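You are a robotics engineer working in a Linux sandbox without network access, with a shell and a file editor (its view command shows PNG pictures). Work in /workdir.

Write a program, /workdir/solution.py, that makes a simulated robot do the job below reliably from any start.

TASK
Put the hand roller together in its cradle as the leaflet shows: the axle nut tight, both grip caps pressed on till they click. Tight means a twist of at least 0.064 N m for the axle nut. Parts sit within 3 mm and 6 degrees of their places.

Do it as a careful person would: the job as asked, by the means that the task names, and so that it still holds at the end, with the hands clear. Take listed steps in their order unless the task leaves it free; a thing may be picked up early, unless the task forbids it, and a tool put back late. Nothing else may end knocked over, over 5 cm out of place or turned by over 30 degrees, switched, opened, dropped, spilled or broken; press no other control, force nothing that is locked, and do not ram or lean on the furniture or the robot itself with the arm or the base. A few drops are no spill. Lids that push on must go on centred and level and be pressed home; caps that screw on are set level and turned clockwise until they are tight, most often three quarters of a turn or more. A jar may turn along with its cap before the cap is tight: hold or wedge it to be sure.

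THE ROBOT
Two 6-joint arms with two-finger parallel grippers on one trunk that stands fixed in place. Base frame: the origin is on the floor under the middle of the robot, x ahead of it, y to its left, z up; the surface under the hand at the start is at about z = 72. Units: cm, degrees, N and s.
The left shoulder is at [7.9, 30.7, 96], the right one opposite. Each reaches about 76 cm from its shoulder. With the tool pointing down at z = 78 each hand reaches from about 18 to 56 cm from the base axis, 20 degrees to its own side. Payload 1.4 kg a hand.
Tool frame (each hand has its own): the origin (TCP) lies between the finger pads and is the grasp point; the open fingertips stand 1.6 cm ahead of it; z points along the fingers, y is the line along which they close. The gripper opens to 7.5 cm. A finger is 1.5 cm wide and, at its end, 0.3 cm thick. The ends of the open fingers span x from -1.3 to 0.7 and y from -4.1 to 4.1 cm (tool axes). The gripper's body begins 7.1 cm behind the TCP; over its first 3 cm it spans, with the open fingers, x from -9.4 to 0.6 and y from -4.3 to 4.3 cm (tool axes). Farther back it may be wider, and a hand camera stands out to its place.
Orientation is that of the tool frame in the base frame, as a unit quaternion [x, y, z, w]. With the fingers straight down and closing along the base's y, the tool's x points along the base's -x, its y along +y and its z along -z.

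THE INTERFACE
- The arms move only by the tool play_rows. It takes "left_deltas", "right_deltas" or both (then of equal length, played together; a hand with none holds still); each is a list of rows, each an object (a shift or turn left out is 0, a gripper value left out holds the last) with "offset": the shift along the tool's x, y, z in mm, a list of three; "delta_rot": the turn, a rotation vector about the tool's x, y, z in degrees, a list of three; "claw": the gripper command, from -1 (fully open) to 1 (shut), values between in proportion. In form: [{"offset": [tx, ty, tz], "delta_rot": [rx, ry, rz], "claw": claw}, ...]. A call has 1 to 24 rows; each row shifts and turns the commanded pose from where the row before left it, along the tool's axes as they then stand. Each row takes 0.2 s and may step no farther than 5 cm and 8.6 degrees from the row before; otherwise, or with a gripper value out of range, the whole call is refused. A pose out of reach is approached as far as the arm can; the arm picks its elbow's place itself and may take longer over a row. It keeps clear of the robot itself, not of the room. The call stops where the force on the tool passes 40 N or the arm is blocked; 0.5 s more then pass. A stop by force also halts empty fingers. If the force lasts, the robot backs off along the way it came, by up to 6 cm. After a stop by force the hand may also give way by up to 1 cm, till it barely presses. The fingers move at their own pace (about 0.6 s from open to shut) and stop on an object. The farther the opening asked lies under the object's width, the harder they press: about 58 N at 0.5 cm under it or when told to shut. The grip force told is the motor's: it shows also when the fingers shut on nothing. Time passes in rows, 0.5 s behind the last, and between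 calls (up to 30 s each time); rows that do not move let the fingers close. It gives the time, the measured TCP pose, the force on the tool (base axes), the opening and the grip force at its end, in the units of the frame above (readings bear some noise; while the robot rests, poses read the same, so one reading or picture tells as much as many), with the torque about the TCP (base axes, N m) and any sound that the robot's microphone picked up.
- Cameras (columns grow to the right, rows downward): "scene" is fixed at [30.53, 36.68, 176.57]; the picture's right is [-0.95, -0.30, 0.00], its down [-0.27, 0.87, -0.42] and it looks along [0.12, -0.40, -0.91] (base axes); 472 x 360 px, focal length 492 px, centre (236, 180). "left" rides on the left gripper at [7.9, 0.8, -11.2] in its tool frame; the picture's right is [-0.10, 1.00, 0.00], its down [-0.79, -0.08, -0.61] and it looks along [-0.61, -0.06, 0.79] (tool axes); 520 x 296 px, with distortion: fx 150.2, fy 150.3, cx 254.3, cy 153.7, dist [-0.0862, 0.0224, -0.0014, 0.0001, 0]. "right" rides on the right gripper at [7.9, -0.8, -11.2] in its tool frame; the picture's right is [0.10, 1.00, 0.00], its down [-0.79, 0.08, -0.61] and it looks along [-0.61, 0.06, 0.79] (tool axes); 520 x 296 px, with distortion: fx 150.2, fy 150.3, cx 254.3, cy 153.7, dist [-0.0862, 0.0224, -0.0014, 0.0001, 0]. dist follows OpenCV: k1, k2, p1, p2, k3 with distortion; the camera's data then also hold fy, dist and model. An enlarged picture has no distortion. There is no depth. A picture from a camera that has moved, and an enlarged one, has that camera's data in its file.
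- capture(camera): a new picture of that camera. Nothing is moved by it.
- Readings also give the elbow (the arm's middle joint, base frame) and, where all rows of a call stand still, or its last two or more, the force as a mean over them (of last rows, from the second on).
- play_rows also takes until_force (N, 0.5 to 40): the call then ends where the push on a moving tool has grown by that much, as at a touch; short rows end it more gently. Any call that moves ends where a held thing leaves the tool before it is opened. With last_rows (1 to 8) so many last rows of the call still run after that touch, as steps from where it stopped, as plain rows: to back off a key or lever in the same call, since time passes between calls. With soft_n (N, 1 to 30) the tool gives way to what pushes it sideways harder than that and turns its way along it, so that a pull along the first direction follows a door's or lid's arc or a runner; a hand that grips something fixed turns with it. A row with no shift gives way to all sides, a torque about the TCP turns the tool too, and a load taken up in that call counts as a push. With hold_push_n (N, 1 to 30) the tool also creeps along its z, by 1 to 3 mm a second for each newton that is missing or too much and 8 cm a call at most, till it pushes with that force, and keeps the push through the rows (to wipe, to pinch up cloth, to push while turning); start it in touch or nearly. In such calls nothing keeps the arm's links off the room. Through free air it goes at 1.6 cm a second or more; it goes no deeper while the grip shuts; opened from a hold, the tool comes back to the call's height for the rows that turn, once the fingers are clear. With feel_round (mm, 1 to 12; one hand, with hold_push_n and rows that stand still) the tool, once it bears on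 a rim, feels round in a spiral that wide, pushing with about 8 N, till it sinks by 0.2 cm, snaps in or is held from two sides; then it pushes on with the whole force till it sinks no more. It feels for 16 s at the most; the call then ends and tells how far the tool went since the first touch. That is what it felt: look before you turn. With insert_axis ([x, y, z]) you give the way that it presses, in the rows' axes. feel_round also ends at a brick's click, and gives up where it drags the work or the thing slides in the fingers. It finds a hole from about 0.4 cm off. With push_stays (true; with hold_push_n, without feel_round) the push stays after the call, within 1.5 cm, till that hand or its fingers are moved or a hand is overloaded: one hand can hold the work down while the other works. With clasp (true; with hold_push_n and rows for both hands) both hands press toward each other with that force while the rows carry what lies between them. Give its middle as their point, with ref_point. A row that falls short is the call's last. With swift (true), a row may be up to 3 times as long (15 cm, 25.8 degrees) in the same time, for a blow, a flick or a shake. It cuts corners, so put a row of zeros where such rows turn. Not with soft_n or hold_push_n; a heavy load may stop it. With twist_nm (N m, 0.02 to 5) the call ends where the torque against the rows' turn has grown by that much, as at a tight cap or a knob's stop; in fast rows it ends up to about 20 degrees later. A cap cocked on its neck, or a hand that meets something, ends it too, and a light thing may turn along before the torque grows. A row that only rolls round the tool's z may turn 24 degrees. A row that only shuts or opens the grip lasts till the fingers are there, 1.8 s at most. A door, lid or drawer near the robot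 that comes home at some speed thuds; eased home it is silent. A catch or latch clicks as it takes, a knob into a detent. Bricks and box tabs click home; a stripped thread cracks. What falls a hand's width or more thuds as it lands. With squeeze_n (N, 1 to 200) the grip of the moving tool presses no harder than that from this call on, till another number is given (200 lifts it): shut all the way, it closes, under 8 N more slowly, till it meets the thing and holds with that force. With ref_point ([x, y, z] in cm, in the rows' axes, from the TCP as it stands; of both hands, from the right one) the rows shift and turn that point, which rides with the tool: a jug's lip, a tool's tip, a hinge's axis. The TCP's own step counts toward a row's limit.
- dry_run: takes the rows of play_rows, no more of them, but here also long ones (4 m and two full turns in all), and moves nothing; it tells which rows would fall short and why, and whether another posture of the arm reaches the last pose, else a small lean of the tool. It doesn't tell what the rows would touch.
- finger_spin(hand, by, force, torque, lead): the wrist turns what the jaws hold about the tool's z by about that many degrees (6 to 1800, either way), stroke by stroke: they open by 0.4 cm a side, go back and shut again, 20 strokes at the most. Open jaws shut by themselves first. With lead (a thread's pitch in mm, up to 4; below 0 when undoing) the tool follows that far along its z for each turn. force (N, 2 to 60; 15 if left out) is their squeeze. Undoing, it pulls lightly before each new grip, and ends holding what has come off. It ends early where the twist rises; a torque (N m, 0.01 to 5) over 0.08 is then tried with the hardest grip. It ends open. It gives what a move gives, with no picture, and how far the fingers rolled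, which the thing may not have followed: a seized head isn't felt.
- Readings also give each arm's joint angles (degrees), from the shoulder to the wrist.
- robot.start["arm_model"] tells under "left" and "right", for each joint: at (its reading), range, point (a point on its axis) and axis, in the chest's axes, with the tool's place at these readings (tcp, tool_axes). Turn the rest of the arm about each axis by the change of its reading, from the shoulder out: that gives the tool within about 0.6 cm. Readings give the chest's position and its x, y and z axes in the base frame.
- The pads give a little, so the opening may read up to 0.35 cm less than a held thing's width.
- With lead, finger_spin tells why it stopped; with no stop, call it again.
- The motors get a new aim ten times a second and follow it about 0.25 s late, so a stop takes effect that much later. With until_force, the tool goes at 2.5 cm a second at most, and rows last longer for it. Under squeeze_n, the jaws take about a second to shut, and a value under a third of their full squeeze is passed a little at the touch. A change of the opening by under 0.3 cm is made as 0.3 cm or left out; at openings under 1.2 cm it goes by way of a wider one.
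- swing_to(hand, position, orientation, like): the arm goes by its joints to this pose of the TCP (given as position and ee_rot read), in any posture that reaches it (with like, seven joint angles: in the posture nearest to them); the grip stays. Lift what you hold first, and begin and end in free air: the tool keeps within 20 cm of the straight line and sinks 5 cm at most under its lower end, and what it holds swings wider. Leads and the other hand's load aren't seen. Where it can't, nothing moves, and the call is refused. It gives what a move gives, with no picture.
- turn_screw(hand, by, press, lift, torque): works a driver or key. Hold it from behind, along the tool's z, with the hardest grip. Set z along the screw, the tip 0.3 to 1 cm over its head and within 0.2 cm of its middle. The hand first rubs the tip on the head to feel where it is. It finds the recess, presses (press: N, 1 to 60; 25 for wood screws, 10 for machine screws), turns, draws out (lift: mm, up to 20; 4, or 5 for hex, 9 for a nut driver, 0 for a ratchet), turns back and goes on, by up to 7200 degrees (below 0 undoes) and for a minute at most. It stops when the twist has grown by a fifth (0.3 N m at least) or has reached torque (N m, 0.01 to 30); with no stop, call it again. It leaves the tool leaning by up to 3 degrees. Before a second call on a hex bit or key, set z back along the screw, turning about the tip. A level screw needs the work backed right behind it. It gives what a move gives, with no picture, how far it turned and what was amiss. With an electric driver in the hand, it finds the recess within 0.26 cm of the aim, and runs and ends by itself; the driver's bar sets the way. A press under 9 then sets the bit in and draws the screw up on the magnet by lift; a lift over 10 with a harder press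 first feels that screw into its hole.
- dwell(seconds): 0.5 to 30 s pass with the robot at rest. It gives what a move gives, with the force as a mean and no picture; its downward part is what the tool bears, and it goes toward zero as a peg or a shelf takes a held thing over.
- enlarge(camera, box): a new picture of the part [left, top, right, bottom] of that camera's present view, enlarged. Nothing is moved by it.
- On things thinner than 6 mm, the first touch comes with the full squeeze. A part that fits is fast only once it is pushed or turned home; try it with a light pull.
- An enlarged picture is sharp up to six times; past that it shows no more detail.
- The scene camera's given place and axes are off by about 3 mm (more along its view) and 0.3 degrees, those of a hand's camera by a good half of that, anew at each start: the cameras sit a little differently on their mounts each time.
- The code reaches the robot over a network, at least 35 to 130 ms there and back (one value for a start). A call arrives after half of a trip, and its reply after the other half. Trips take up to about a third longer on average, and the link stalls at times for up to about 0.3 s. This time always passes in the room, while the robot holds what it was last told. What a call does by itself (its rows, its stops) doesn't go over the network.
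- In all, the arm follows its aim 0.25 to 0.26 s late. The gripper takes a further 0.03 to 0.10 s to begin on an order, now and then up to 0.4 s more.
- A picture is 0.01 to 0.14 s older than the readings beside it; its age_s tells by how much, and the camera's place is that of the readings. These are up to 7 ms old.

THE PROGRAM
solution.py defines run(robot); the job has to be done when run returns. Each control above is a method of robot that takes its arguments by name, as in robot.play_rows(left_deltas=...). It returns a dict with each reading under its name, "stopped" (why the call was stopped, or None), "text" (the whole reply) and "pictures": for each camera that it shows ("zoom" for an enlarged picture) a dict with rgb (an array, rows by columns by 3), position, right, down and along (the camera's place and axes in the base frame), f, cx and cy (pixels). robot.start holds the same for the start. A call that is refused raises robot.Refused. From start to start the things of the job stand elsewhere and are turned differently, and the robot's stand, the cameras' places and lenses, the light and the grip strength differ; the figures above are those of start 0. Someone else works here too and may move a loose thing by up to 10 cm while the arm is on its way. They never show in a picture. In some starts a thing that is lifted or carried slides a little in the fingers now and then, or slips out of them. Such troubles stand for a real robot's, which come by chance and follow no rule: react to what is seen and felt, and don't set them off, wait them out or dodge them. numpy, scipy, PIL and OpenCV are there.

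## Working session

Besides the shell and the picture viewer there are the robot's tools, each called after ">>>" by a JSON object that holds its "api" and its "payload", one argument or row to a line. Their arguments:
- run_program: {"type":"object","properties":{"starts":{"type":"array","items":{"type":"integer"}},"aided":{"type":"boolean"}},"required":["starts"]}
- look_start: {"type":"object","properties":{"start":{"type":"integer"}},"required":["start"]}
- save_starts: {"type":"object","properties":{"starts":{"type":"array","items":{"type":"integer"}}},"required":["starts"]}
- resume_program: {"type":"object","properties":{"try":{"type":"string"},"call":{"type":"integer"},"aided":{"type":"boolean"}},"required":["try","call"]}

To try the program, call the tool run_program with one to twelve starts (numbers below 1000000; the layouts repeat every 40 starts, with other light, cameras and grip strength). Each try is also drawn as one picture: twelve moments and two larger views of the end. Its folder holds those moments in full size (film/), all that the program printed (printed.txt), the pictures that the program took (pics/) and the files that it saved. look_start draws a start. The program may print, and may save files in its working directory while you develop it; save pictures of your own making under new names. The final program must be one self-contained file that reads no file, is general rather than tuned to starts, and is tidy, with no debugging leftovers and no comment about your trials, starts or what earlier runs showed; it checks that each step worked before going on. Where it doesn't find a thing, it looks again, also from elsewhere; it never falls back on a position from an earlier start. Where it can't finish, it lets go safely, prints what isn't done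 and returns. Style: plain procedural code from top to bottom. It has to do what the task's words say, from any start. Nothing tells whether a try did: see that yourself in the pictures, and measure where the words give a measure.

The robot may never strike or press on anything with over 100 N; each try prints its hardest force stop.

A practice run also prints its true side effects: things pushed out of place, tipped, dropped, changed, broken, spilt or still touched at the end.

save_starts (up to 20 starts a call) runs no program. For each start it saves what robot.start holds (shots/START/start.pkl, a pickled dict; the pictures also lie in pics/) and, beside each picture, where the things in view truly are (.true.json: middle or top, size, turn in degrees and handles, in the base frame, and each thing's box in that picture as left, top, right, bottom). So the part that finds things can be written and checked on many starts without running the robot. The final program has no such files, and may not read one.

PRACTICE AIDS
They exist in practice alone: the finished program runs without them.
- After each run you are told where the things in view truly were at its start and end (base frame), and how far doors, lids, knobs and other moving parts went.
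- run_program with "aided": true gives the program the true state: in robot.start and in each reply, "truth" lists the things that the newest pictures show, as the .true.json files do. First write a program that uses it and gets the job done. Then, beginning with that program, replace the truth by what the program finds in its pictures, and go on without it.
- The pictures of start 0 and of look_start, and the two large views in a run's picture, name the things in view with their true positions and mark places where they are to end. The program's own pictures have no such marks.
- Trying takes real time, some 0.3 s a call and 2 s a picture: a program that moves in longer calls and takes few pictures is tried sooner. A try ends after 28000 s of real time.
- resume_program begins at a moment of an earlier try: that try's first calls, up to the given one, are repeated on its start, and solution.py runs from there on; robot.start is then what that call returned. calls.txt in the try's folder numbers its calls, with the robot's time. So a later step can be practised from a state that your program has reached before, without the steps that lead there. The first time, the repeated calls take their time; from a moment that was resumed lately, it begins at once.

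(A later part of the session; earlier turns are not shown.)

```bash
cd /workdir; cat src/e_move.py src/f_plan.py src/g_look.py
```

```text
# ---------------------------------------------------------------- keeping clear of things

BODY_MIDDLE, BODY_HALF = np.array([0.0, 0.0, 82.2]), np.array([16.9, 43.7, 4.6])
ABOVE_LOOSE_THINGS = 8.5


def obstacles(*but):
    return np.concatenate([carry(t["T"], SHAPES[t["kind"]]["skin"]) for name, t in things.items() if name not in but])


def free_space(points):
    """How far a set of points stays from the table, the mat, the robot's body and the leaflet."""
    x, z = points[..., 0], points[..., 2]
    mat = np.maximum(z, (np.abs(points[..., :2]) - MAT_HALF).max(-1))
    body = (np.abs(points + world["origin"] - BODY_MIDDLE) - BODY_HALF).max(-1)
    return np.min([z - TABLE, mat, body, 18.5 + 0.35 * z - x], 0).min(-1)


def gap_to(solids, T, points, middle, half):
    local = carry(inverse(T), points)
    local = local[(np.abs(local - middle) < half + 3).all(1)]
    return distance_to(solids, local).min() if len(local) else 3.0


def part_gap(kind, T, points):
    shape = SHAPES[kind]
    return gap_to(shape["solids"], T, points, shape["middle"], np.ptp(shape["corners"], axis=0) / 2)


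def hand_gap(T, width, points):
    return min(free_space(carry(T, hand_points(width))),
               gap_to(hand_solids(width), T, points, [0, 0, -9.5], np.array([10, 6, 11.5])))


def body_points(hand):
    """The hand and its load, in the tool's frame."""
    arm = arms[hand]
    load = [carry(arm["hold"], SHAPES[things[arm["held"]]["kind"]]["corners"])] if arm["held"] else []
    return np.concatenate([hand_points(arm["width"])] + load)


def clearance(hand, T, points):
    arm = arms[hand]
    gap = min(hand_gap(T, arm["width"], points), free_space(carry(T, body_points(hand))))
    return min(gap, part_gap(things[arm["held"]]["kind"], T @ arm["hold"], points)) if arm["held"] else gap


# ---------------------------------------------------------------- ways through free air

def raised(hand, T, height):
    """The nearest pose in reach at which hand and load are above a height."""
    rise = max(height - carry(T, body_points(hand))[:, 2].min(), 0)
    return within_limits(hand, joints_for(hand, shifted(T, rise * UP))[0])


def detours(hand, start, goal):
    if np.linalg.norm((goal - start)[:2, 3]) < 9:
        yield []
    for height in ABOVE_LOOSE_THINGS + np.array([0.5, 2.5, 4.5, 7, 10, 14]):
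        ends = [raised(hand, T, height) for T in (start, goal)]
        yield ends
        yield [ends[0], raised(hand, within_limits(hand, np.mean([joints_for(hand, T)[0] for T in ends], 0)), height + 2), ends[1]]
    yield []
    for _ in range(150):
        ends = [shifted(T, world["dice"].uniform([-4, -5, 0], [8, 5, 14])) for T in (start, goal)]
        yield [within_limits(hand, joints_for(hand, T)[0] + world["dice"].normal(0, 0.1, 6)) for T in ends]


def route(hand, goal):
    """A way to a pose that keeps clear of everything known, as readings."""
    points, start, goal = obstacles(arms[hand]["held"]), arms[hand]["read"], read_of(hand, goal)
    ends = [(T, clearance(hand, true_of(hand, T), points) - 0.25) for T in (start, goal)]

    def is_clear(T):
        margin = min([1.5] + [gap + 0.15 * np.linalg.norm((T - end)[:3, 3]) for end, gap in ends])
        return clearance(hand, true_of(hand, T), points) > margin

    for via in detours(hand, start, goal):
        stops, path = [start, *via, goal], []
        for A, B in zip(stops, stops[1:]):
            leg = sweep(hand, A, B)
            if not all(map(is_clear, leg)):
                break
            path += leg + leg[-1:]
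        else:
            return path
    raise Trouble("no free way for the %s hand" % hand)


def travel(hand, goal):
    for other in HANDS:
        if other != hand:
            park(other)
    arms[hand]["parked"] = False
    follow(hand, route(hand, goal))


def follow(hand, path):
    reply = play(hand, path)
    if reply["stopped"] or np.linalg.norm((arms[hand]["read"] - path[-1])[:3, 3]) > 3:
        raise Trouble("the %s hand did not get there (%s)" % (hand, reply["stopped"]))


def park(hand):
    if not arms[hand]["parked"]:
        side = 1 if hand == "left" else -1
        follow(hand, route(hand, pose(np.array([29, 41 * side, 97]) - world["origin"], facing(15 * side))))
        arms[hand]["parked"] = True


# ---------------------------------------------------------------- short, exact moves

def glide(hand, goal, step=0.8, **options):
    """Straight to a pose."""
    return play(hand, line(arms[hand]["read"], read_of(hand, goal), step, 4), **options)


def misses(hand, goal, points):
    """How far points of the tool lie from their places, sideways and in height."""
    miss = carry(goal, points) - carry(tool(hand), points)
    return np.linalg.norm(miss[:, :2], axis=1).max(), np.abs(miss[:, 2]).max()


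def nudge(hand, goal, points, gain=0.6, down=0.0):
    """Takes back most of what the soft joints left of the way to a pose, and sinks a little."""
    now = tool(hand)
    pivot = carry(now, points).mean(0)
    return glide(hand, shifted(twisted(now, gain * twist_between(now, goal, pivot), pivot), -down * UP))


def settle(hand, goal, points=np.zeros((1, 3)), sideways=0.06, height=0.1, tries=14):
    for _ in range(tries):
        if np.all(np.array(misses(hand, goal, points)) < (sideways, height)):
            return True
        nudge(hand, goal, points)
    return False


def rise(hand, by):
    goal = shifted(tool(hand), by * UP)
    goal = true_of(hand, within_limits(hand, joints_for(hand, read_of(hand, goal))[0])) if room_left(hand, read_of(hand, goal)) < 0 else goal
    for _ in range(3):
        glide(hand, goal)
        if goal[2, 3] - tool(hand)[2, 3] < 0.5:
            break


def open_to(hand, width):
    play(hand, [arms[hand]["read"]] * 3, claw=1 - 2 * min(width, 7.5) / 7.5, squeeze_n=200)


def shut(hand, squeeze):
    play(hand, [arms[hand]["read"]] * 6, claw=1, squeeze_n=squeeze)
# ---------------------------------------------------------------- grasps
# A grasp is a pose of the tool in the part's frame.  Each kind of part has its
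# grasps, their widths and likings, and the turns that leave the part unchanged.

FINGER_ROOM = 1.3


def about(point, R):
    return pose(point - R @ point, R)


def round_grasps(kind, width, low, high, reversible):
    """Pinches across a cylinder, at every pitch, that take in its near end."""
    poses, likings, long = [], [], high - low > 3
    for pitch in np.arange(-180, 180, 7.5):
        R = facing(0, pitch)
        sense = 1 if R[2, 2] < 1e-6 else -1
        pad = np.array([0.4 * np.sin(np.radians(pitch)) * abs(R[2, 2]) * sense, 0, 0.8 if long else 1.25])
        ahead = -(sense * (np.array([(-0.65, 0, 1.6), (0.55, 0, 1.6)]) - pad) @ R[2]).min()
        depth = (2.0 if long else high - low - 0.22) - ahead
        level = high - depth if sense > 0 else low + depth
        if abs(R[2, 2]) < 0.5 and not long:
            level = (low + high) / 2
        poses.append(pose(level * UP - R @ pad, R))
        likings.append(-0.02 * min(abs(pitch), 180 - abs(pitch)))
    turns = [pose(R=turn("z", a)) for a in range(0, 360, 10)]
    turns += [T @ about(SHAPES[kind]["middle"], turn("x", 180)) for T in turns if reversible]
    return dict(poses=np.array(poses), widths=np.full(len(poses), width), likings=np.array(likings), turns=np.array(turns))


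def bar_grasps(width, places, turns):
    """Pinches across a bar; a leaning pinch holds by friction alone and is the last choice."""
    poses, widths, likings = [], [], []
    for place, liking in places:
        for azimuth in (0, 180):
            for pitch in np.arange(-30, 46, 7.5):
                for lean in (0, -10, 10, -16, 16, -22, 22, -28, 28):
                    R = turn("x", lean) @ facing(azimuth, pitch)
                    poses.append(pose(np.array(place) - R @ [-0.1, 0, 0.9], R))
                    widths.append(width)
                    likings.append(liking - 0.02 * abs(pitch) - (4 + 0.3 * abs(lean)) * (lean != 0))
    return dict(poses=np.array(poses), widths=np.array(widths), likings=np.array(likings), turns=np.array(turns))


GRASPS = dict(
    bush=round_grasps("bush", 3.0, 0, 0.7, False), core=round_grasps("core", 2.5, 0, 7, True),
    sleeve=round_grasps("sleeve", 3.8, 0, 7, True), nut=round_grasps("nut", 2.2, 0, 1, True),
    cap=round_grasps("cap", 1.4, 0, 1, False),
    grip=bar_grasps(2.6, [((x, 0, 1.35), -0.3 * abs(x)) for x in (0, -1.5, 1.5, -3, 3)],
                    [about(SHAPES["grip"]["middle"], R) for R in [np.eye(3)] + [turn(axis, 180) for axis in "xyz"]]),
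    arm=bar_grasps(1.8, [((4.2, 0, 1.3), 0), ((3.8, 0, 1.95), -0.3), ((3.3, 0, 2.7), -1)], [np.eye(4)]))


def rate_grasps(hand, kind, T, lift, chosen):
    """Tool poses for the chosen grasps of a part at T under each of its turns, and the room that the arm has there."""
    grasps = GRASPS[kind]
    poses = T @ grasps["turns"][None] @ grasps["poses"][chosen, None]
    room = np.minimum(room_at(hand, poses), room_at(hand, pose(lift * UP) @ poses))
    fits = room > 0
    points = np.einsum("nij,pj->npi", poses[fits][:, :3, :3], hand_points(grasps["widths"].max() + FINGER_ROOM))
    points += poses[fits][:, None, :3, 3]
    fits[fits] = (free_space(points) > 0.12) & (free_space(points + lift * UP) > 0.12)
    return poses, np.where(fits, np.minimum(room, 3.5), -np.inf)


def usable(hand, T, width, lift, points):
    """Whether the tool can come straight down to a pose."""
    heights = np.arange(0, lift + 0.01, lift / 4)
    return (all(hand_gap(shifted(T, z * UP), width, points) > 0.12 + 0.1 * min(z, 3) for z in heights)
            and all(room_left(hand, read_of(hand, shifted(T, z * UP))) > 0.15 for z in (0, lift)))


def best_usable(hand, poses, rooms, width, lift, points):
    """The pose with the most room for both the arm and the hand."""
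    found = []
    for k in np.argsort(-rooms)[:24]:
        if rooms[k] > 0 and usable(hand, poses[k], width, lift, points):
            q = joints_for(hand, poses[k])[0]
            gap = min(gap_to(hand_solids(width), poses[k], points, [0, 0, -9.5], np.array([10, 6, 11.5])), 1)
            found.append((rooms[k] + 2 * gap - 0.4 * np.abs(q[4:]).sum(), k))
    return poses[max(found)[1]] if found else None


def plan_carry(name, start, end, lift, hands=HANDS):
    """The best way to take a part from one pose to another with a single grasp, or None."""
    kind, points, options = things[name]["kind"], obstacles(name), []
    grasps = GRASPS[kind]
    for hand in hands:
        picks, pick_rooms = rate_grasps(hand, kind, start, 3.0, np.arange(len(grasps["poses"])))
        chosen = np.nonzero(pick_rooms.max(1) > 0)[0]
        places, place_rooms = rate_grasps(hand, kind, end, lift, chosen)
        for n, k in enumerate(chosen):
            worth = 0.5 * pick_rooms[k].max() + place_rooms[n].max() + grasps["likings"][k]
            if np.isfinite(worth):
                options.append((worth, hand, k, picks[k], pick_rooms[k], places[n], place_rooms[n]))
    for worth, hand, k, picks, pick_rooms, places, place_rooms in sorted(options, key=lambda o: -o[0])[:60]:
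        width = grasps["widths"][k]
        place = best_usable(hand, places, place_rooms, width + 0.8, lift, points)
        pick = None if place is None else best_usable(hand, picks, pick_rooms, width + FINGER_ROOM, 3.0, points)
        if pick is not None:
            grasp = grasps["poses"][k]
            return dict(hand=hand, worth=worth, width=width, grasp=grasp, start=pick @ inverse(grasp), end=place @ inverse(grasp))
    return None
# ---------------------------------------------------------------- looking at things

GAZE = 20.0


def middle_of(name):
    return carry(things[name]["T"], SHAPES[things[name]["kind"]]["middle"])


def others_than(*names):
    return [(t["kind"], t["T"]) for name, t in things.items() if name not in names]


def close_up(hand, points):
    """An enlarged picture that just takes in the points."""
    arm = arms[hand]
    lens = dict(T=tool(hand) @ arm["mount"], f=arm["lens"][0], centre=arm["lens"][1])
    pixels = project(lens, points)
    zoom = np.clip(np.min(arm["size"] / (np.ptp(pixels, axis=0) + 14)), 1.3, 6)
    return snap(hand, zoom, lens["T"][:3, 3] + 15 * rays(lens, (pixels.min(0) + pixels.max(0)) / 2))


def corners_of(name):
    return carry(things[name]["T"], SHAPES[things[name]["kind"]]["corners"])


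def viewpoints(hand, target, distance, points):
    """Tool poses from which the camera sees the points, with how good each is."""
    eye, cloud, options = arms[hand]["mount"][:3, 3], obstacles(), []
    ray = turn("y", -GAZE) @ UP
    for azimuth in range(-165, 166, 15):
        for pitch in (-10, 0, 12, 25, 38):
            R = facing(azimuth, pitch)
            T = pose(target - R @ (eye + distance * ray), R)
            room = room_at(hand, T)
            if room > 0.8 and hand_gap(T, 7.5, cloud) > 2:
                hidden = hidden_by(hand_solids(7.5)[:5], T, points, carry(T, eye), 0.5)
                for kind, place in others_than():
                    hidden |= hidden_by(SHAPES[kind]["solids"], place, points, carry(T, eye), -0.1)
                roll = abs(joints_for(hand, T)[0][5])
                options.append((min(room, 2) - 10 * hidden.mean() - 0.04 * abs(pitch - 18) - 0.5 * roll, azimuth, T))
    return options


def two_views(*subjects, distance=21):
    """Close pictures of each set of points, from two sides."""
    points = np.concatenate([s[np.linspace(0, len(s) - 1, 16).astype(int)] for s in subjects])
    target, pairs = (points.min(0) + points.max(0)) / 2, []
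    for hand in HANDS:
        options = viewpoints(hand, target, distance, points)
        pairs += [(a[0] + b[0] + 0.12 * min(b[1] - a[1], 75) + 3 * (not arms[hand]["parked"]), hand, a[2], b[2])
                  for a in options for b in options if 0 < b[1] - a[1] <= 90]
    if not pairs:
        raise Trouble("no place to look from")
    _, hand, *poses = max(pairs, key=lambda pair: pair[0])
    views = []
    for T in sorted(poses, key=lambda T: angle_between(T[:3, 0], tool(hand)[:3, 0])):
        travel(hand, T)
        if arms[hand]["width"] < 7:
            open_to(hand, 7.5)
        look(hand, 1.6, target)
        views += [close_up(hand, subject) for subject in subjects]
    return views


def refit(name, views, shift, degrees, reach=0.2, axes=None):
    """Pose of a thing from pictures, the share of its edges found, and the covariance."""
    kind, T = things[name]["kind"], things[name]["T"]
    spread = spread_of(shift, degrees, np.eye(3) if axes is None else axes)
    if SHAPES[kind]["round"]:
        level = np.eye(6) - np.outer(np.r_[0, 0, 0, T[:3, 2]], np.r_[0, 0, 0, T[:3, 2]]) * 0.999
        spread = level @ spread @ level
    squash = np.eye(4)
    for arm in arms.values():
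        if arm["held"] == name and kind == "sleeve":
            squash[1, 1] = min((arm["width"] - 0.03) / 3.76, 1)
    T, share, cov = fit_shape(views, SHAPES[kind], T @ squash, spread, others_than(name, "fixtures"), reach)
    return T @ inverse(squash), share, cov


# ---------------------------------------------------------------- finding the mat

CRADLED = pose([5.5, 6.0, 0.0], turn("z", -90))


def sight_from(hand, place, pitch):
    """A wide picture, its camera's pose by the mat's grid and outline, and where that puts the mat."""
    goal = within_limits(hand, joints_for(hand, read_of(hand, pose(place, facing(0, pitch))))[0])
    follow(hand, sweep(hand, arms[hand]["read"], goal) + [goal])
    if not arms[hand]["calibrated"]:
        open_to(hand, 4.5)
        arms[hand]["calibrated"] = calibrate_mount(hand)
        open_to(hand, 7.5)
    view = snap(hand, 1.25, carry(tool(hand), [0, 0, 12.0]))
    rough = grid_search(view, 8.8)
    if rough is None:
        return None
    middle = np.r_[mat_middle(view, rough), 0]
    fit = grid_fit(view, shifted(rough, -middle), spread_of(1.0, 2.0))
    dbg_keep(view, 'sight')
    middle = middle - twist_between(view["T"], rough, view["tool"][:3, 3])[:3] * [1, 1, 0]
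    return fit and dict(view=view, fit=fit, middle=middle, read=arms[hand]["read"])


def first_sights(hand):
    """Looks for the mat, then from over its own end of it, until two sights agree."""
    side, sights = 1 if hand == "left" else -1, []
    arms[hand]["parked"] = False
    for x, y, height in ((38, 22, 20), (42, 14, 17), (34, 26, 17), (46, 24, 19), (40, 30, 15), (36, 18, 22)):
        place = np.array([x, y * side, height], float)
        if sights:
            place = np.minimum(sights[-1]["middle"] + [x - 52, (y + 14) * side, 16], [44, 99, 16])
        sight = sight_from(hand, place, 10 if sights else 0)
        dbg('sight', hand, place, sight and sight["middle"])
        for earlier in sights if sight else []:
            if np.linalg.norm(sight["middle"] - earlier["middle"]) < 1.3:
                return earlier, sight
        sights += [sight] if sight else []
    raise Trouble("the mat cannot be seen")


def find_mat():
    sights = first_sights("left") + first_sights("right")
    middle = np.mean([sight["middle"] for sight in sights], 0)
    world["origin"] = world["origin"] + middle
    for sight in sights:
        hand = sight["view"]["hand"]
        fade_rest(hand, 20)
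        arms[hand]["read"] = shifted(sight["read"], -middle)
        learn_from(dict(hand=hand, tool=tool(hand), T=tool(hand) @ arms[hand]["mount"]), sight["fit"])
    dbg('boot', world["origin"])
    things.update(frame=dict(kind="frame", T=CRADLED), fixtures=dict(kind="fixtures", T=np.eye(4)))


def overview(spots):
    """Pictures from high above these spots of the mat, the nearer hand taking each."""
    views = []
    for hand in sorted(HANDS, key=lambda hand: arms[hand]["parked"]):
        for x, y in spots:
            if (y + world["origin"][1] > 0) != (hand == "left"):
                continue
            target, options = np.array([x, y, 0.0]), []
            for pitch in range(-12, 40, 6):
                for azimuth in range(-45, 46, 15):
                    for distance in (28, 32):
                        R = facing(azimuth, pitch)
                        T = pose(target - R @ (arms[hand]["mount"][:3, 3] + distance * turn("y", -12) @ UP), R)
                        points = carry(T, hand_points(7.5))
                        if room_at(hand, T) > 1.5 and points[:, 2].min() > 12 and free_space(points) > 2:
                            options.append((abs(pitch + 3) + 0.2 * abs(azimuth) + distance, len(options), T))
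            if options:
                travel(hand, min(options)[2])
                views.append(look(hand, 2.1, target))
                dbg_keep(views[-1], 'survey')
    return views
```

```bash
cd /workdir; cat src/h_hands.py src/i_nut.py src/k_job.py; cat dev/lib.py dev/main1.py dev/truth.py dev/view.py dev/log.sh; cat solution.py
```

```text
# ---------------------------------------------------------------- picking up and putting on

SQUEEZE = dict(bush=30, core=20, sleeve=2, nut=15, cap=12, grip=40, arm=55)


def moved_with(name, T, plan):
    """Takes a part's new pose, and moves the planned grasp along."""
    plan["start"] = T @ inverse(things[name]["T"]) @ plan["start"]
    things[name]["T"] = T


def pick_up(name, plan):
    hand, kind = plan["hand"], things[name]["kind"]
    travel(hand, shifted(plan["start"] @ plan["grasp"], 3 * UP))
    open_to(hand, plan["width"] + FINGER_ROOM)
    look(hand, 1.6, middle_of(name))
    view = close_up(hand, corners_of(name))
    T, share, _ = refit(name, [view], (0.2, 0.2, 0.02), (0.5, 0.5, 2), 0.3)
    dbg('hover', name, share, twist_between(things[name]["T"], T) * 10)
    dbg_keep(view, 'hover', name, T)
    if share < 0.5:
        raise Trouble("the %s is not where it was" % name)
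    moved_with(name, T, plan)
    goal = plan["start"] @ plan["grasp"]
    for height, sideways in ((1.6, 0.15), (0.5, 0.1), (0, 0.1)):
        glide(hand, shifted(goal, height * UP))
        settle(hand, shifted(goal, height * UP), np.array([[0, 0, 1.2]]), sideways, 0.08 + 0.2 * height)
    dbg('at grasp', twist_between(goal, tool(hand)) * 10, arms[hand]["force"])
    shut(hand, SQUEEZE[kind])
    dbg('shut', arms[hand]["width"], world["reply"][hand + "_grip_force"], arms[hand]["force"])
    look(hand, 1.6, middle_of(name))
    things[name]["T"], arms[hand]["held"] = plan["start"], name
    view = close_up(hand, corners_of(name))
    T, share, _ = refit(name, [view], (0.15, 0.15, 0.04), (0.5, 0.5, 2), 0.25)
    dbg('in fingers', share, twist_between(things[name]["T"], T) * 10, (inverse(tool(hand)) @ T)[:3, 3])
    dbg_keep(view, 'shut', name, T)
    arms[hand].update(hold=inverse(tool(hand)) @ T, held_width=arms[hand]["width"])
    rise(hand, 3)
    check_hold(hand)


def check_hold(hand):
    """Looks whether the part is still in the fingers, and follows it if it has slid."""
    arm = arms[hand]
    name = arm["held"]
    if arm["width"] < arm["held_width"] - 0.6:
        raise Trouble("the %s has slipped out of the fingers" % name)
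    now, was = tool(hand), tool(hand) @ arm["hold"]
    things[name]["T"] = was
    view, fits = close_up(hand, corners_of(name)), []
    for slide, swing in [(0, 0), (0.2, 0), (0.4, 0), (0.1, 6), (0.1, -6), (0.3, 12), (0.3, -12)]:
        things[name]["T"] = twisted(was, np.r_[-slide * UP, np.radians(swing) * now[:3, 1]], carry(now, [0, 0, 1]))
        fits.append(refit(name, [view], (0.1, 0.03, 0.1), (0.5, 3, 0.5), 0.25, now[:3, :3]))
        if fits[-1][1] > 0.72:
            break
    T, share, _ = max(fits, key=lambda fit: fit[1] + 0.12 * (fit is fits[0]))
    change = twist_between(was, T, carry(was, SHAPES[things[name]["kind"]]["middle"]))
    dbg('hold', len(fits), share, change[:3] @ now[:3, :3] * 10, np.degrees(change[3:] @ now[:3, :3]), arm["width"])
    dbg_keep(view, 'hold', name, T)
    if share < 0.4:
        raise Trouble("the %s has shifted too far in the fingers" % name)
    if np.linalg.norm(change[:3]) > 0.03 or np.linalg.norm(change[3:]) > 0.015:
        arm["hold"] = inverse(now) @ T
    things[name]["T"] = now @ arm["hold"]


def heights_over(hand, goal, points):
    return (carry(tool(hand), points) - carry(goal, points))[:, 2]


def lower(hand, goal, points, to, step):
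    """Sinks along the vertical through a pose to a height over it; tells whether it got there without catching."""
    lag = -0.5
    for _ in range(60):
        height = heights_over(hand, goal, points).mean()
        if height < to + 0.06:
            return True
        down = np.clip(height - to, 0.15, step if lag < 0.25 else 0.2)
        nudge(hand, shifted(goal, height * UP), points, 0.35, down)
        sunk = height - heights_over(hand, goal, points).mean()
        lag = max(0.0 if sunk > 0.08 else -0.5, min(lag + down - sunk, 0.3 if sunk > 0.08 else 9))
        dbg('   low %.2f lag %.2f' % (height - sunk, lag), (carry(tool(hand), points) - carry(goal, points))[:, :2].ravel() * 10, arms[hand]["force"], arms[hand]["width"])
        if lag > 0.7 or arms[hand]["force"][2] > 6:
            break
    return False


def line_up(hand, goal, points, within):
    for _ in range(3):
        settle(hand, goal, points, within, 0.15)
        look(hand, 1.6)
        if misses(hand, goal, points)[0] < within + 0.02:
            break
    dbg('lined up', misses(hand, goal, points))


def next_try(caught, window):
    """The offset at which a part most likely goes on, after the offsets at which it has caught."""
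    offsets = np.mgrid[-20:21, -20:21].transpose(1, 2, 0) * 0.02
    belief = (1 + np.sum(offsets ** 2, -1) / 0.12 ** 2) ** -2.5
    for offset in caught:
        belief *= 1 - 0.7 * np.exp(-(np.linalg.norm(offsets - offset, axis=-1) / window) ** 4)
    return offsets.reshape(-1, 2)[cv2.GaussianBlur(belief, (0, 0), np.hypot(window / 2, 0.02) / 0.02).argmax()]


def feed(hand, seat, holes, gate):
    """Takes the held part through a gate: lines up over it, and backs off to try beside it where it catches."""
    arm, places, caught = arms[hand], carry(seat, holes), []
    entry, passed, window = gate
    for count in range(14):
        swing = (0, 0, 0.012, -0.012)[count % 4] * (len(holes) > 1)
        goal = twisted(seat, np.r_[next_try(caught, window), 0, 0, 0, swing], places.mean(0)) @ inverse(arm["hold"])
        points = carry(arm["hold"], holes)
        if lower(hand, goal, points, entry + 0.5, 0.6):
            line_up(hand, shifted(goal, (entry + 0.3) * UP), points, max(window / 2, 0.05))
            lower(hand, goal, points, passed, 0.2)
        check_hold(hand)
        miss = carry(tool(hand) @ arm["hold"], holes) - places
        if miss[:, 2].max() < passed + 0.2:
            return
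        dbg('caught at', miss.ravel(), next_try(caught, window))
        caught.append(miss[:, :2].mean(0))
        glide(hand, shifted(tool(hand), 1.1 * UP))
    raise Trouble("the %s does not go on" % arm["held"])


def slide_home(hand, seat, ledge):
    """Opens the fingers a little, and rattles the part between them for as long as it hangs on the axle's ledge."""
    arm = arms[hand]
    name = arm["held"]
    things[name]["T"] = tool(hand) @ arm["hold"]
    open_to(hand, arm["held_width"] + 0.55)
    here = arm["read"]
    ways = np.array([here[:3, 1], unit(np.cross(here[:3, 1], UP))])
    for count in range(14):
        if (things[name]["T"] - seat)[2, 3] < ledge - 0.4:
            return True
        view = close_up(hand, corners_of(name))
        T, share, _ = refit(name, [view], 0.15, 3, 0.3)
        dbg('hangs?', share, show(T), (T - seat)[2, 3])
        dbg_keep(view, 'hangs', name, T)
        if share < 0.55:
            return True
        things[name]["T"] = T
        angles = np.radians(45) * np.arange(1, 21) * (-1) ** count
        play(hand, [shifted(here, [0.55 * np.sin(a), 0.35 * (count % 3 > 0) * np.cos(a)] @ ways) for a in angles] + [here] * 2)
    return False


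def put_on(hand, seat, holes, gates, stop):
    arm = arms[hand]
    travel(hand, shifted(seat @ inverse(arm["hold"]), (gates[0][0] + 1.6) * UP))
    look(hand, 1.6)
    check_hold(hand)
    for gate in gates:
        feed(hand, seat, holes, gate)
    lower(hand, seat @ inverse(arm["hold"]), carry(arm["hold"], holes), stop, 0.5)


def let_go(hand, lift):
    arm = arms[hand]
    open_to(hand, arm["held_width"] + 1.1)
    arm["held"] = None
    rise(hand, lift)


# ---------------------------------------------------------------- pressing

def press_pose(name, place, width):
    """A hand, its pose and the point of its fingertips for pressing on a place."""
    points = obstacles(name)
    for pitch in np.arange(0, 61, 7.5):
        tip = np.array([0.5 if pitch else -0.05, 0, 1.6])
        poses = np.array([pose(place - facing(a, pitch) @ tip, facing(a, pitch)) for a in range(-180, 180, 10)])
        for hand in sorted(HANDS, key=lambda hand: -room_at(hand, poses).max()):
            above = pose(0.3 * UP) @ poses
            found = best_usable(hand, above, np.minimum(room_at(hand, pose(3 * UP) @ poses), 3.5) - 0.7, width, 2.5, points)
            if found is not None:
                return hand, shifted(found, -0.3 * UP), tip
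    raise Trouble("the %s cannot be pressed" % name)


def bear_down(hand, tip, most):
    """Pushes straight down, harder and harder, until something clicks; tells whether it did."""
    rest = aim = arms[hand]["read"]
    out, trim, clicked = unit((rest[:3, 3] - arm_base(hand)) * [1, 1, 0]), np.zeros(3), False
    for force in np.arange(4, most + 0.1, 4):
        last, aim = aim, straining(hand, rest, tip, trim - force * UP)
        reply = play(hand, line(last, aim, 0.4, 2) + [aim] * 2, start=last)
        felt, clicked = arms[hand]["force"], "click" in reply["text"]
        dbg('   push', force, felt, twist_between(rest, arms[hand]["read"], carry(rest, tip)) * [10, 10, 10, 57, 57, 57], reply.get("sound"))
        if clicked or reply["stopped"] or felt[2] > most or np.linalg.norm((carry(arms[hand]["read"], tip) - carry(rest, tip))[:2]) > 0.9:
            break
        trim += 0.5 * (felt @ out) * out
    play(hand, line(aim, rest, 0.6, 3), start=aim)
    return clicked


def press(name, place, width, most):
    hand, goal, tip = press_pose(name, place, width)
    travel(hand, shifted(goal, 2.5 * UP))
    look(hand, 1.6, place)
    open_to(hand, width)
    lower(hand, goal, tip[None], 0.7, 0.6)
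    line_up(hand, shifted(goal, 0.5 * UP), tip[None], 0.08)
    lower(hand, goal, tip[None], -1.0, 0.2)
    clicked = bear_down(hand, tip, most)
    rise(hand, 2.5)
    return clicked
# ---------------------------------------------------------------- turning the nut

NUT_OPENING = 3.2


def nut_grasp(azimuth, pitch):
    """The tool's pose, from the middle of the nut's seat, with its fingertips just clear of the side arm."""
    R = facing(azimuth, pitch)
    pad, lowest = [-0.3 - pitch / 300, 0, 1.1 - pitch / 150], [0.55, 0, 1.6]
    return pose(0.12 * UP - R @ pad * [1, 1, 0] - R @ lowest * UP, R)


def nut_strokes(place):
    """The hand, the pitch and the run of azimuths, clockwise, that give the longest stroke."""
    azimuths, points, options = np.arange(170, -171, -5), obstacles("nut", "frame", "arm", "upper bush", "sleeve", "core"), []
    for hand in HANDS:
        for pitch in np.arange(0, 61, 7.5):
            poses = np.array([shifted(nut_grasp(a, pitch), place) for a in azimuths])
            good = np.minimum(room_at(hand, poses), room_at(hand, pose(2 * UP) @ poses)) > 1
            good[good] = [hand_gap(T, NUT_OPENING, points) > 0.4 for T in poses[good]]
            for run in np.split(np.arange(len(good)), np.nonzero(np.diff(good))[0] + 1):
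                if good[run[0]] and len(run) > 4:
                    spare = max(len(run) - 29, 0) // 2
                    run = run[spare:spare + 29]
                    options.append((np.log(len(run)) - pitch / 45 + spare / 100, hand, pitch, azimuths[run].tolist()))
    if not options:
        raise Trouble("the nut cannot be reached")
    return max(options)[1:]
# ---------------------------------------------------------------- the leaflet's steps
# Seats are in the frame's own axes.  A gate is a height over the seat at which a
# hole meets something, a height at which it has passed that, and its play there.
# A press is a point of the seated part with the fingers' opening for it.

def step(kind, seat, holes, gates, presses, stop=0.1, ledge=99.0):
    return dict(kind=kind, seat=seat, holes=carry(inverse(seat), holes), gates=gates, stop=stop, ledge=ledge,
                presses=[(carry(inverse(seat), point), width) for point, width in presses])


def cap_step(x):
    return step("cap", pose([x, 0, 5.9]), [(x, 0, 5.9)], [(0.9, 0.55, 0.12)], [((x, 0, 7.1), 0)])


STEPS = {
    "lower bush": step("bush", pose([0, 0, 0.3]), [(0, 0, 0.3)], [(9.9, 9.45, 0.09)], [((0, 0, 1), 2.0)], 2.4, 8.5),
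    "core": step("core", pose([0, 0, 1]), [(0, 0, 1)], [(9.2, 8.7, 0.45), (0.8, 0.35, 0.12)], [((0, 0, 8), 1.9)]),
    "sleeve": step("sleeve", pose([0, 0, 1]), [(0, 0, 1)], [(9.2, 8.7, 0.8), (7, 6.5, 0.1)], [((0, 0, 8), 3.0)]),
    "upper bush": step("bush", pose([0, 0, 8.7], turn("x", 180)), [(0, 0, 7.2)], [(3, 2.55, 0.09)], [((0, 0, 8.7), 1.4)], ledge=1.6),
    "grip": step("grip", pose([11.2, 0, 3.4]), [(x, 0, 3.4) for x in PIN_AT], [(3.4, 2.9, 0.12)], [((11.2, 0, 5.6), 0)]),
    "arm": step("arm", pose([0, 0, 5.6]), [(0, 0, 8.7)] + [(x, 0, 5.6) for x in PIN_AT], [(1.5, 0.75, 0.12)],
                [((0, 0, 9), 1.2), ((11.2, 0, 5.9), 0)]),
    "nut": step("nut", pose([0, 0, 9]), [(0, 0, 9)], [], []),
    "near cap": cap_step(PIN_AT[0]),
    "far cap": cap_step(PIN_AT[1])}


def seat_of(name):
    seat = things["frame"]["T"] @ STEPS[name]["seat"]
    if name == "sleeve":
        ends = carry(things["core"]["T"], [(0, 0, 0), (0, 0, 7)])
        return shifted(seat, (ends[ends[:, 2].argmax()] - carry(seat, 7 * UP)) * [1, 1, 0])
    return seat


def inspect_frame():
    """Measures the frame anew, and gives the pictures."""
    tips = [carry(things["frame"]["T"], drum(1.0, z - 1.5, z + 0.5, x)) for x, z in [(0, AXLE_TOP)] + [(x, PIN_TOP) for x in PIN_AT]]
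    views = two_views(corners_of("frame"), *tips, distance=22)
    things["frame"]["T"], share, _ = refit("frame", views, (0.1, 0.1, 0.03), (0.2, 0.5, 0.5))
    dbg('frame', share, show(things["frame"]["T"]))
    dbg_keep(views[0], 'two', 'frame', things["frame"]["T"])
    return views


def height_over_seat(name):
    """How far a part stands above its seat, by the fit that explains the pictures best; None if it is not there."""
    seat, step, fits = things["frame"]["T"] @ STEPS[name]["seat"], STEPS[name], []
    things[name]["T"] = seat
    views = inspect_frame()
    seat = things["frame"]["T"] @ step["seat"]
    for height in [*np.arange(0, 1.7, 0.2), step["ledge"]]:
        things[name]["T"] = shifted(seat, height * UP)
        fits.append(refit(name, views, 0.12, 2, 0.25))
    things[name]["T"], share, _ = max(fits, key=lambda fit: fit[1])
    miss = carry(things[name]["T"], step["holes"]) - carry(seat, step["holes"])
    dbg('seated', name, np.array([f[1] for f in fits]), miss.ravel())
    dbg_keep(views[1 + (name == 'near cap') + 2 * (name == 'far cap')], 'seat', name, things[name]["T"])
    dbg_keep(views[5 + (name == 'near cap') + 2 * (name == 'far cap')], 'seat', name, things[name]["T"])
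    return miss[:, 2].max() if share > 0.5 and np.abs(miss[:, :2]).max() < 0.35 else None


def fetch(name):
    """Picks a part up for its seat; gives the hand, the seat as turned for that grasp, and the holes."""
    step = STEPS[name]
    lift = step["gates"][0][0] + 1.6 - step["stop"] if step["gates"] else 2.8
    plan = plan_carry(name, things[name]["T"], shifted(seat_of(name), step["stop"] * UP), lift)
    dbg('PLAN', name, plan["hand"], (plan["start"] @ plan["grasp"])[:3, 2], (plan["end"] @ plan["grasp"])[:3, 2])
    pick_up(name, plan)
    seat = shifted(plan["end"], -step["stop"] * UP)
    return plan["hand"], seat, carry(inverse(seat) @ seat_of(name), step["holes"])


def fit_part(name):
    step = STEPS[name]
    hand, seat, holes = fetch(name)
    put_on(hand, seat, holes, step["gates"], step["stop"])
    slide_home(hand, seat, step["ledge"])
    let_go(hand, max(2.5, 11.5 - tool(hand)[2, 3]))
    for most in (8, 16, 28, None):
        height = height_over_seat(name)
        if height is None:
            raise Trouble("the %s is not on the frame" % name)
        if height < 0.15:
            return
        for point, width in step["presses"] if most else []:
            press(name, carry(things[name]["T"], point), width, 32 if step["kind"] == "cap" else most)
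    raise Trouble("the %s does not go down to its seat" % name)
import glob, pickle, sys, time
for _f in sorted(glob.glob('/workdir/src/[a-y]_*.py')):
    exec(compile(open(_f).read(), _f, 'exec'), globals())
np.set_printoptions(precision=2,suppress=True,linewidth=170)
from sheet import sheet
LOG=[]
KEEP=('rgb','T','f','centre','hand','tool','width','fixed')
def keep(v,**tags):
    LOG.append({k:v[k] for k in KEEP if k in v}|tags); return v
def save(): pickle.dump(LOG+[dict(tag='end',truth=list(TRUTH.values()),looks=LOOKS,origin=world['origin'])],open('log.pkl','wb'))
def revive(v):
    return make_view(dict(rgb=v['rgb'],f=v['f'],cx=v['centre'][0]+.5,cy=v['centre'][1]+.5),v['T'])|v
def load(run): return [revive(v) if 'rgb' in v else v for v in pickle.load(open(f'/workdir/runs/{run}/log.pkl','rb'))]
def rectify(v,o,a,b,ra,rb,res):
    """picture on the plane o + s a + t b; s to the right, t upward"""
    s=np.arange(ra[0],ra[1],res);t=np.arange(rb[1],rb[0],-res)
    P=np.array(o,float)+s[None,:,None]*np.array(a,float)+t[:,None,None]*np.array(b,float)
    im=cv2.remap(v['rgb'],project(v,P).astype(np.float32),None,cv2.INTER_CUBIC)
    for k in np.arange(np.ceil(ra[0]*2),ra[1]*2)/2:
        x=int(round((k-ra[0])/res)); cv2.line(im,(x,im.shape[0]-8),(x,im.shape[0]),(255,255,0),1)
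        if k%1==0: cv2.putText(im,'%g'%k,(x-5,im.shape[0]-11),0,0.38,(255,255,0))
    for k in np.arange(np.ceil(rb[0]*2),rb[1]*2)/2:
        y=int(round((rb[1]-k)/res)); cv2.line(im,(0,y),(8,y),(255,255,0),1)
        if k%1==0: cv2.putText(im,'%g'%k,(10,y+4),0,0.38,(255,255,0))
    return im
def dbg(*a): print('%5.0f'%world['reply'].get('time',0),*[('%.2f'%x if isinstance(x,(float,np.floating)) else np.array(x) if isinstance(x,tuple) else x) for x in a],flush=True)
def dbg_keep(v,tag,name=None,T=None):
    keep(v,tag=tag,name=name,fit=T,things={k:dict(t) for k,t in things.items()},time=world['reply'].get('time',0),held=arms[v['hand']]['held'])
def goto(hand,T):
    c=read_of(hand,T); assert room_left(hand,c)>0,(T,joints_for(hand,c))
    r=play(hand,sweep(hand,arms[hand]['read'],c)+[c])
    if r['stopped']: print('STOP',r['stopped'])
TRUTH={}
def dbg_reply(reply):
    world["reply"] = {**world.get("reply", {}), **reply}
    for t in reply.get('truth') or []: TRUTH[(t['name'],)+tuple(np.round(np.array(t['centre'][:2])/2))]=t
LOOKS=[]
def dbg_look(view,fit): LOOKS.append(np.r_[world['reply'].get('time',0),twist_between(view["T"], fit[0], view["tool"][:3, 3])*[10,10,10,57,57,57]])
def dbg_unfixed(view):
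    if not view['fixed']: dbg('UNFIXED'); dbg_keep(view,'unfixed')
def boot(robot):
    wake(robot); find_mat()
def draw(v,things,s=2,others=(),hand=False,crop=None):
    im=cv2.resize(v['rgb'],None,fx=s,fy=s,interpolation=cv2.INTER_CUBIC); im=(255*(im/255.)**0.75).astype(np.uint8)
    P=[]
    for kind,T in things:
        sh=SHAPES[kind] if isinstance(kind,str) else kind
        pts,_=shown_edges(v,sh,T,others); P.append(carry(T,pts))
    if hand: P.append(carry(v['tool'],hand_points(v['width'])))
    for u in (project(v,np.concatenate(P))+0.5)*s-0.5:
        if abs(u).max()<5000: cv2.circle(im,tuple(int(round(x)) for x in u),0 if s<2 else 1,(255,0,255),-1)
    if crop:
        c=((project(v,np.concatenate(P)).mean(0) if len(np.concatenate(P)) else np.array([260,148]))*s).astype(int); w,h=crop
        x=np.clip(c[0]-w//2,0,im.shape[1]-w);y=np.clip(c[1]-h//2,0,im.shape[0]-h); im=im[y:y+h,x:x+w]
    return im
def show(T): return '%s tilt %.1f yaw %.1f'%(T[:3,3],angle_between(T[:3,2],UP),heading(T[:3,0]))
class Counted:
    def __init__(s,robot,n=0): s._r=robot; s.n=n
    def __getattr__(s,k):
        f=getattr(s._r,k)
        if k in('start','Refused'): return f
        def g(*a,**kw):
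            r=f(*a,**kw); s.n+=1; return r
        return g
def checkpoint(tag):
    n=world['robot'].n
    pickle.dump(({k:v for k,v in world.items() if k not in('robot','reply','views')},arms,things),open('state_%d.pkl'%n,'wb')); dbg('CHECKPOINT',tag,n)
def restore(robot,run,n):
    w,a,t=pickle.load(open('/workdir/runs/%s/state_%d.pkl'%(run,n),'rb'))
    world.update(w); arms.update(a); things.update(t); world['robot']=Counted(robot,n); world['reply']={}
    take_in(robot.start)
def dbg_frame(hand):
    n=arms[hand]['held']; things[n]['T']=tool(hand)@arms[hand]['hold']; C=corners_of(n)
    v=close_up(hand,np.r_[C,C-2*UP]); F=things['frame']['T']
    G,s,_=fit_shape([v],SHAPES['frame'],F,spread_of((0.15,.15,.05),0.01),others_than('frame','fixtures'),0.25); dbg_keep(v,'gate','frame',G)
    return 'frame seen %s %.2f'%((G-F)[:3,3]*10,s)
import sys; sys.path.insert(0,'/workdir/dev')
from sim import *
import os,traceback,re
START=int(re.search(r'start(\d+)',os.getcwd()).group(1))
CFG=dict(resume=None,names=list(STEPS)[:6],after=None)
def main(robot):
    if CFG['resume']: restore(robot,*CFG['resume'])
    else:
        boot(Counted(robot))
        things.update(things_from(truth(START%40),np.r_[BOARD[START%40],72.6])); inspect_frame()
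    for n in CFG['names']:
        checkpoint(n); fit_part(n)
    checkpoint('end')
    if CFG['after']: CFG['after']()
def run(robot):
    try: main(robot)
    except Exception: traceback.print_exc(file=sys.stdout,limit=-3)
    save(); print(' \n'*1200)
import json,glob,numpy as np
BOARD={0:(52.5,3),1:(47.5,8),2:(37.5,3),5:(37.5,3),3:(57.5,3),4:(47.5,13),17:(47.5,13),6:(57.5,-2),9:(57.5,-2),7:(52.5,13),8:(57.5,-7),10:(42.5,-2),14:(42.5,-2),15:(42.5,-2),11:(52.5,8),16:(52.5,8),18:(52.5,8),12:(52.5,3),19:(52.5,3),13:(47.5,-7)}
def truth(s):
    out=[]
    for f in sorted(glob.glob(f'/workdir/shots/{s}/pics/*.true.json')):
        for t in json.load(open(f))['things']:
            if not any(o['name']==t['name'] and o['centre']==t['centre'] for o in out): out.append(t)
    return out
if __name__=='__main__':
    for s in range(20):
        T=truth(s); b=BOARD[s]
        print(s,'board',np.round(b,1),' | '.join('%s %.0f,%.0f%s%s'%(t['name'].split()[-1],t['centre'][0]-b[0],t['centre'][1]-b[1],' y%d'%t['yaw'] if t['name'] in('side arm','wooden grip') else '',' T%d'%t['tilt'] if t['tilt'] else '') for t in T if t['name'] not in('project board','roller frame')))
from lib import *
run=sys.argv[1]; tags=sys.argv[2].split(','); names=sys.argv[3].split(',') if len(sys.argv)>3 and sys.argv[3] else None
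L=[v for v in load(run) if v['tag'] in tags and (names is None or v.get('name') in names)]
if len(sys.argv)>4: L=eval('L[%s]'%sys.argv[4])
ims=[]
for v in L:
    th=[(v['things'][v['name']]['kind'],v['fit'])] if v.get('name') else [(t['kind'],t['T']) for t in v.get('things',{}).values() if t['kind']!='fixtures']
    oth=[(t['kind'],t['T']) for k,t in v.get('things',{}).items() if k not in(v.get('name'),'fixtures')] if v.get('name') else ()
    im=draw(v,th,s=1,others=oth) if th else v['rgb'].copy(); cv2.putText(im,'%s %s %.0f'%(v['tag'],v.get('name'),v.get('time',0)),(3,12),0,0.45,(255,255,0)); ims.append(im)
print(len(ims)); sheet(ims[:12],'/workdir/pics/a.png',3)
#!/bin/bash
# log.sh run [grep -v pattern]
grep -v "^$" /workdir/runs/$1/printed.txt | grep -Ev "${2:-   low}" | sed 's/  */ /g; s/\[ /[/g; s/ \]/]/g' | cut -c1-${3:-150}
import sys; sys.path.insert(0,'/workdir/dev')
from main1 import *
def caps():
    rise('left',3); things['nut']['T']=things['frame']['T']@STEPS['nut']['seat']
    inspect_frame()
    for n in ('near cap','far cap'): checkpoint(n); fit_part(n)
CFG.update(resume=('029_start2',937),names=[],after=caps)
```

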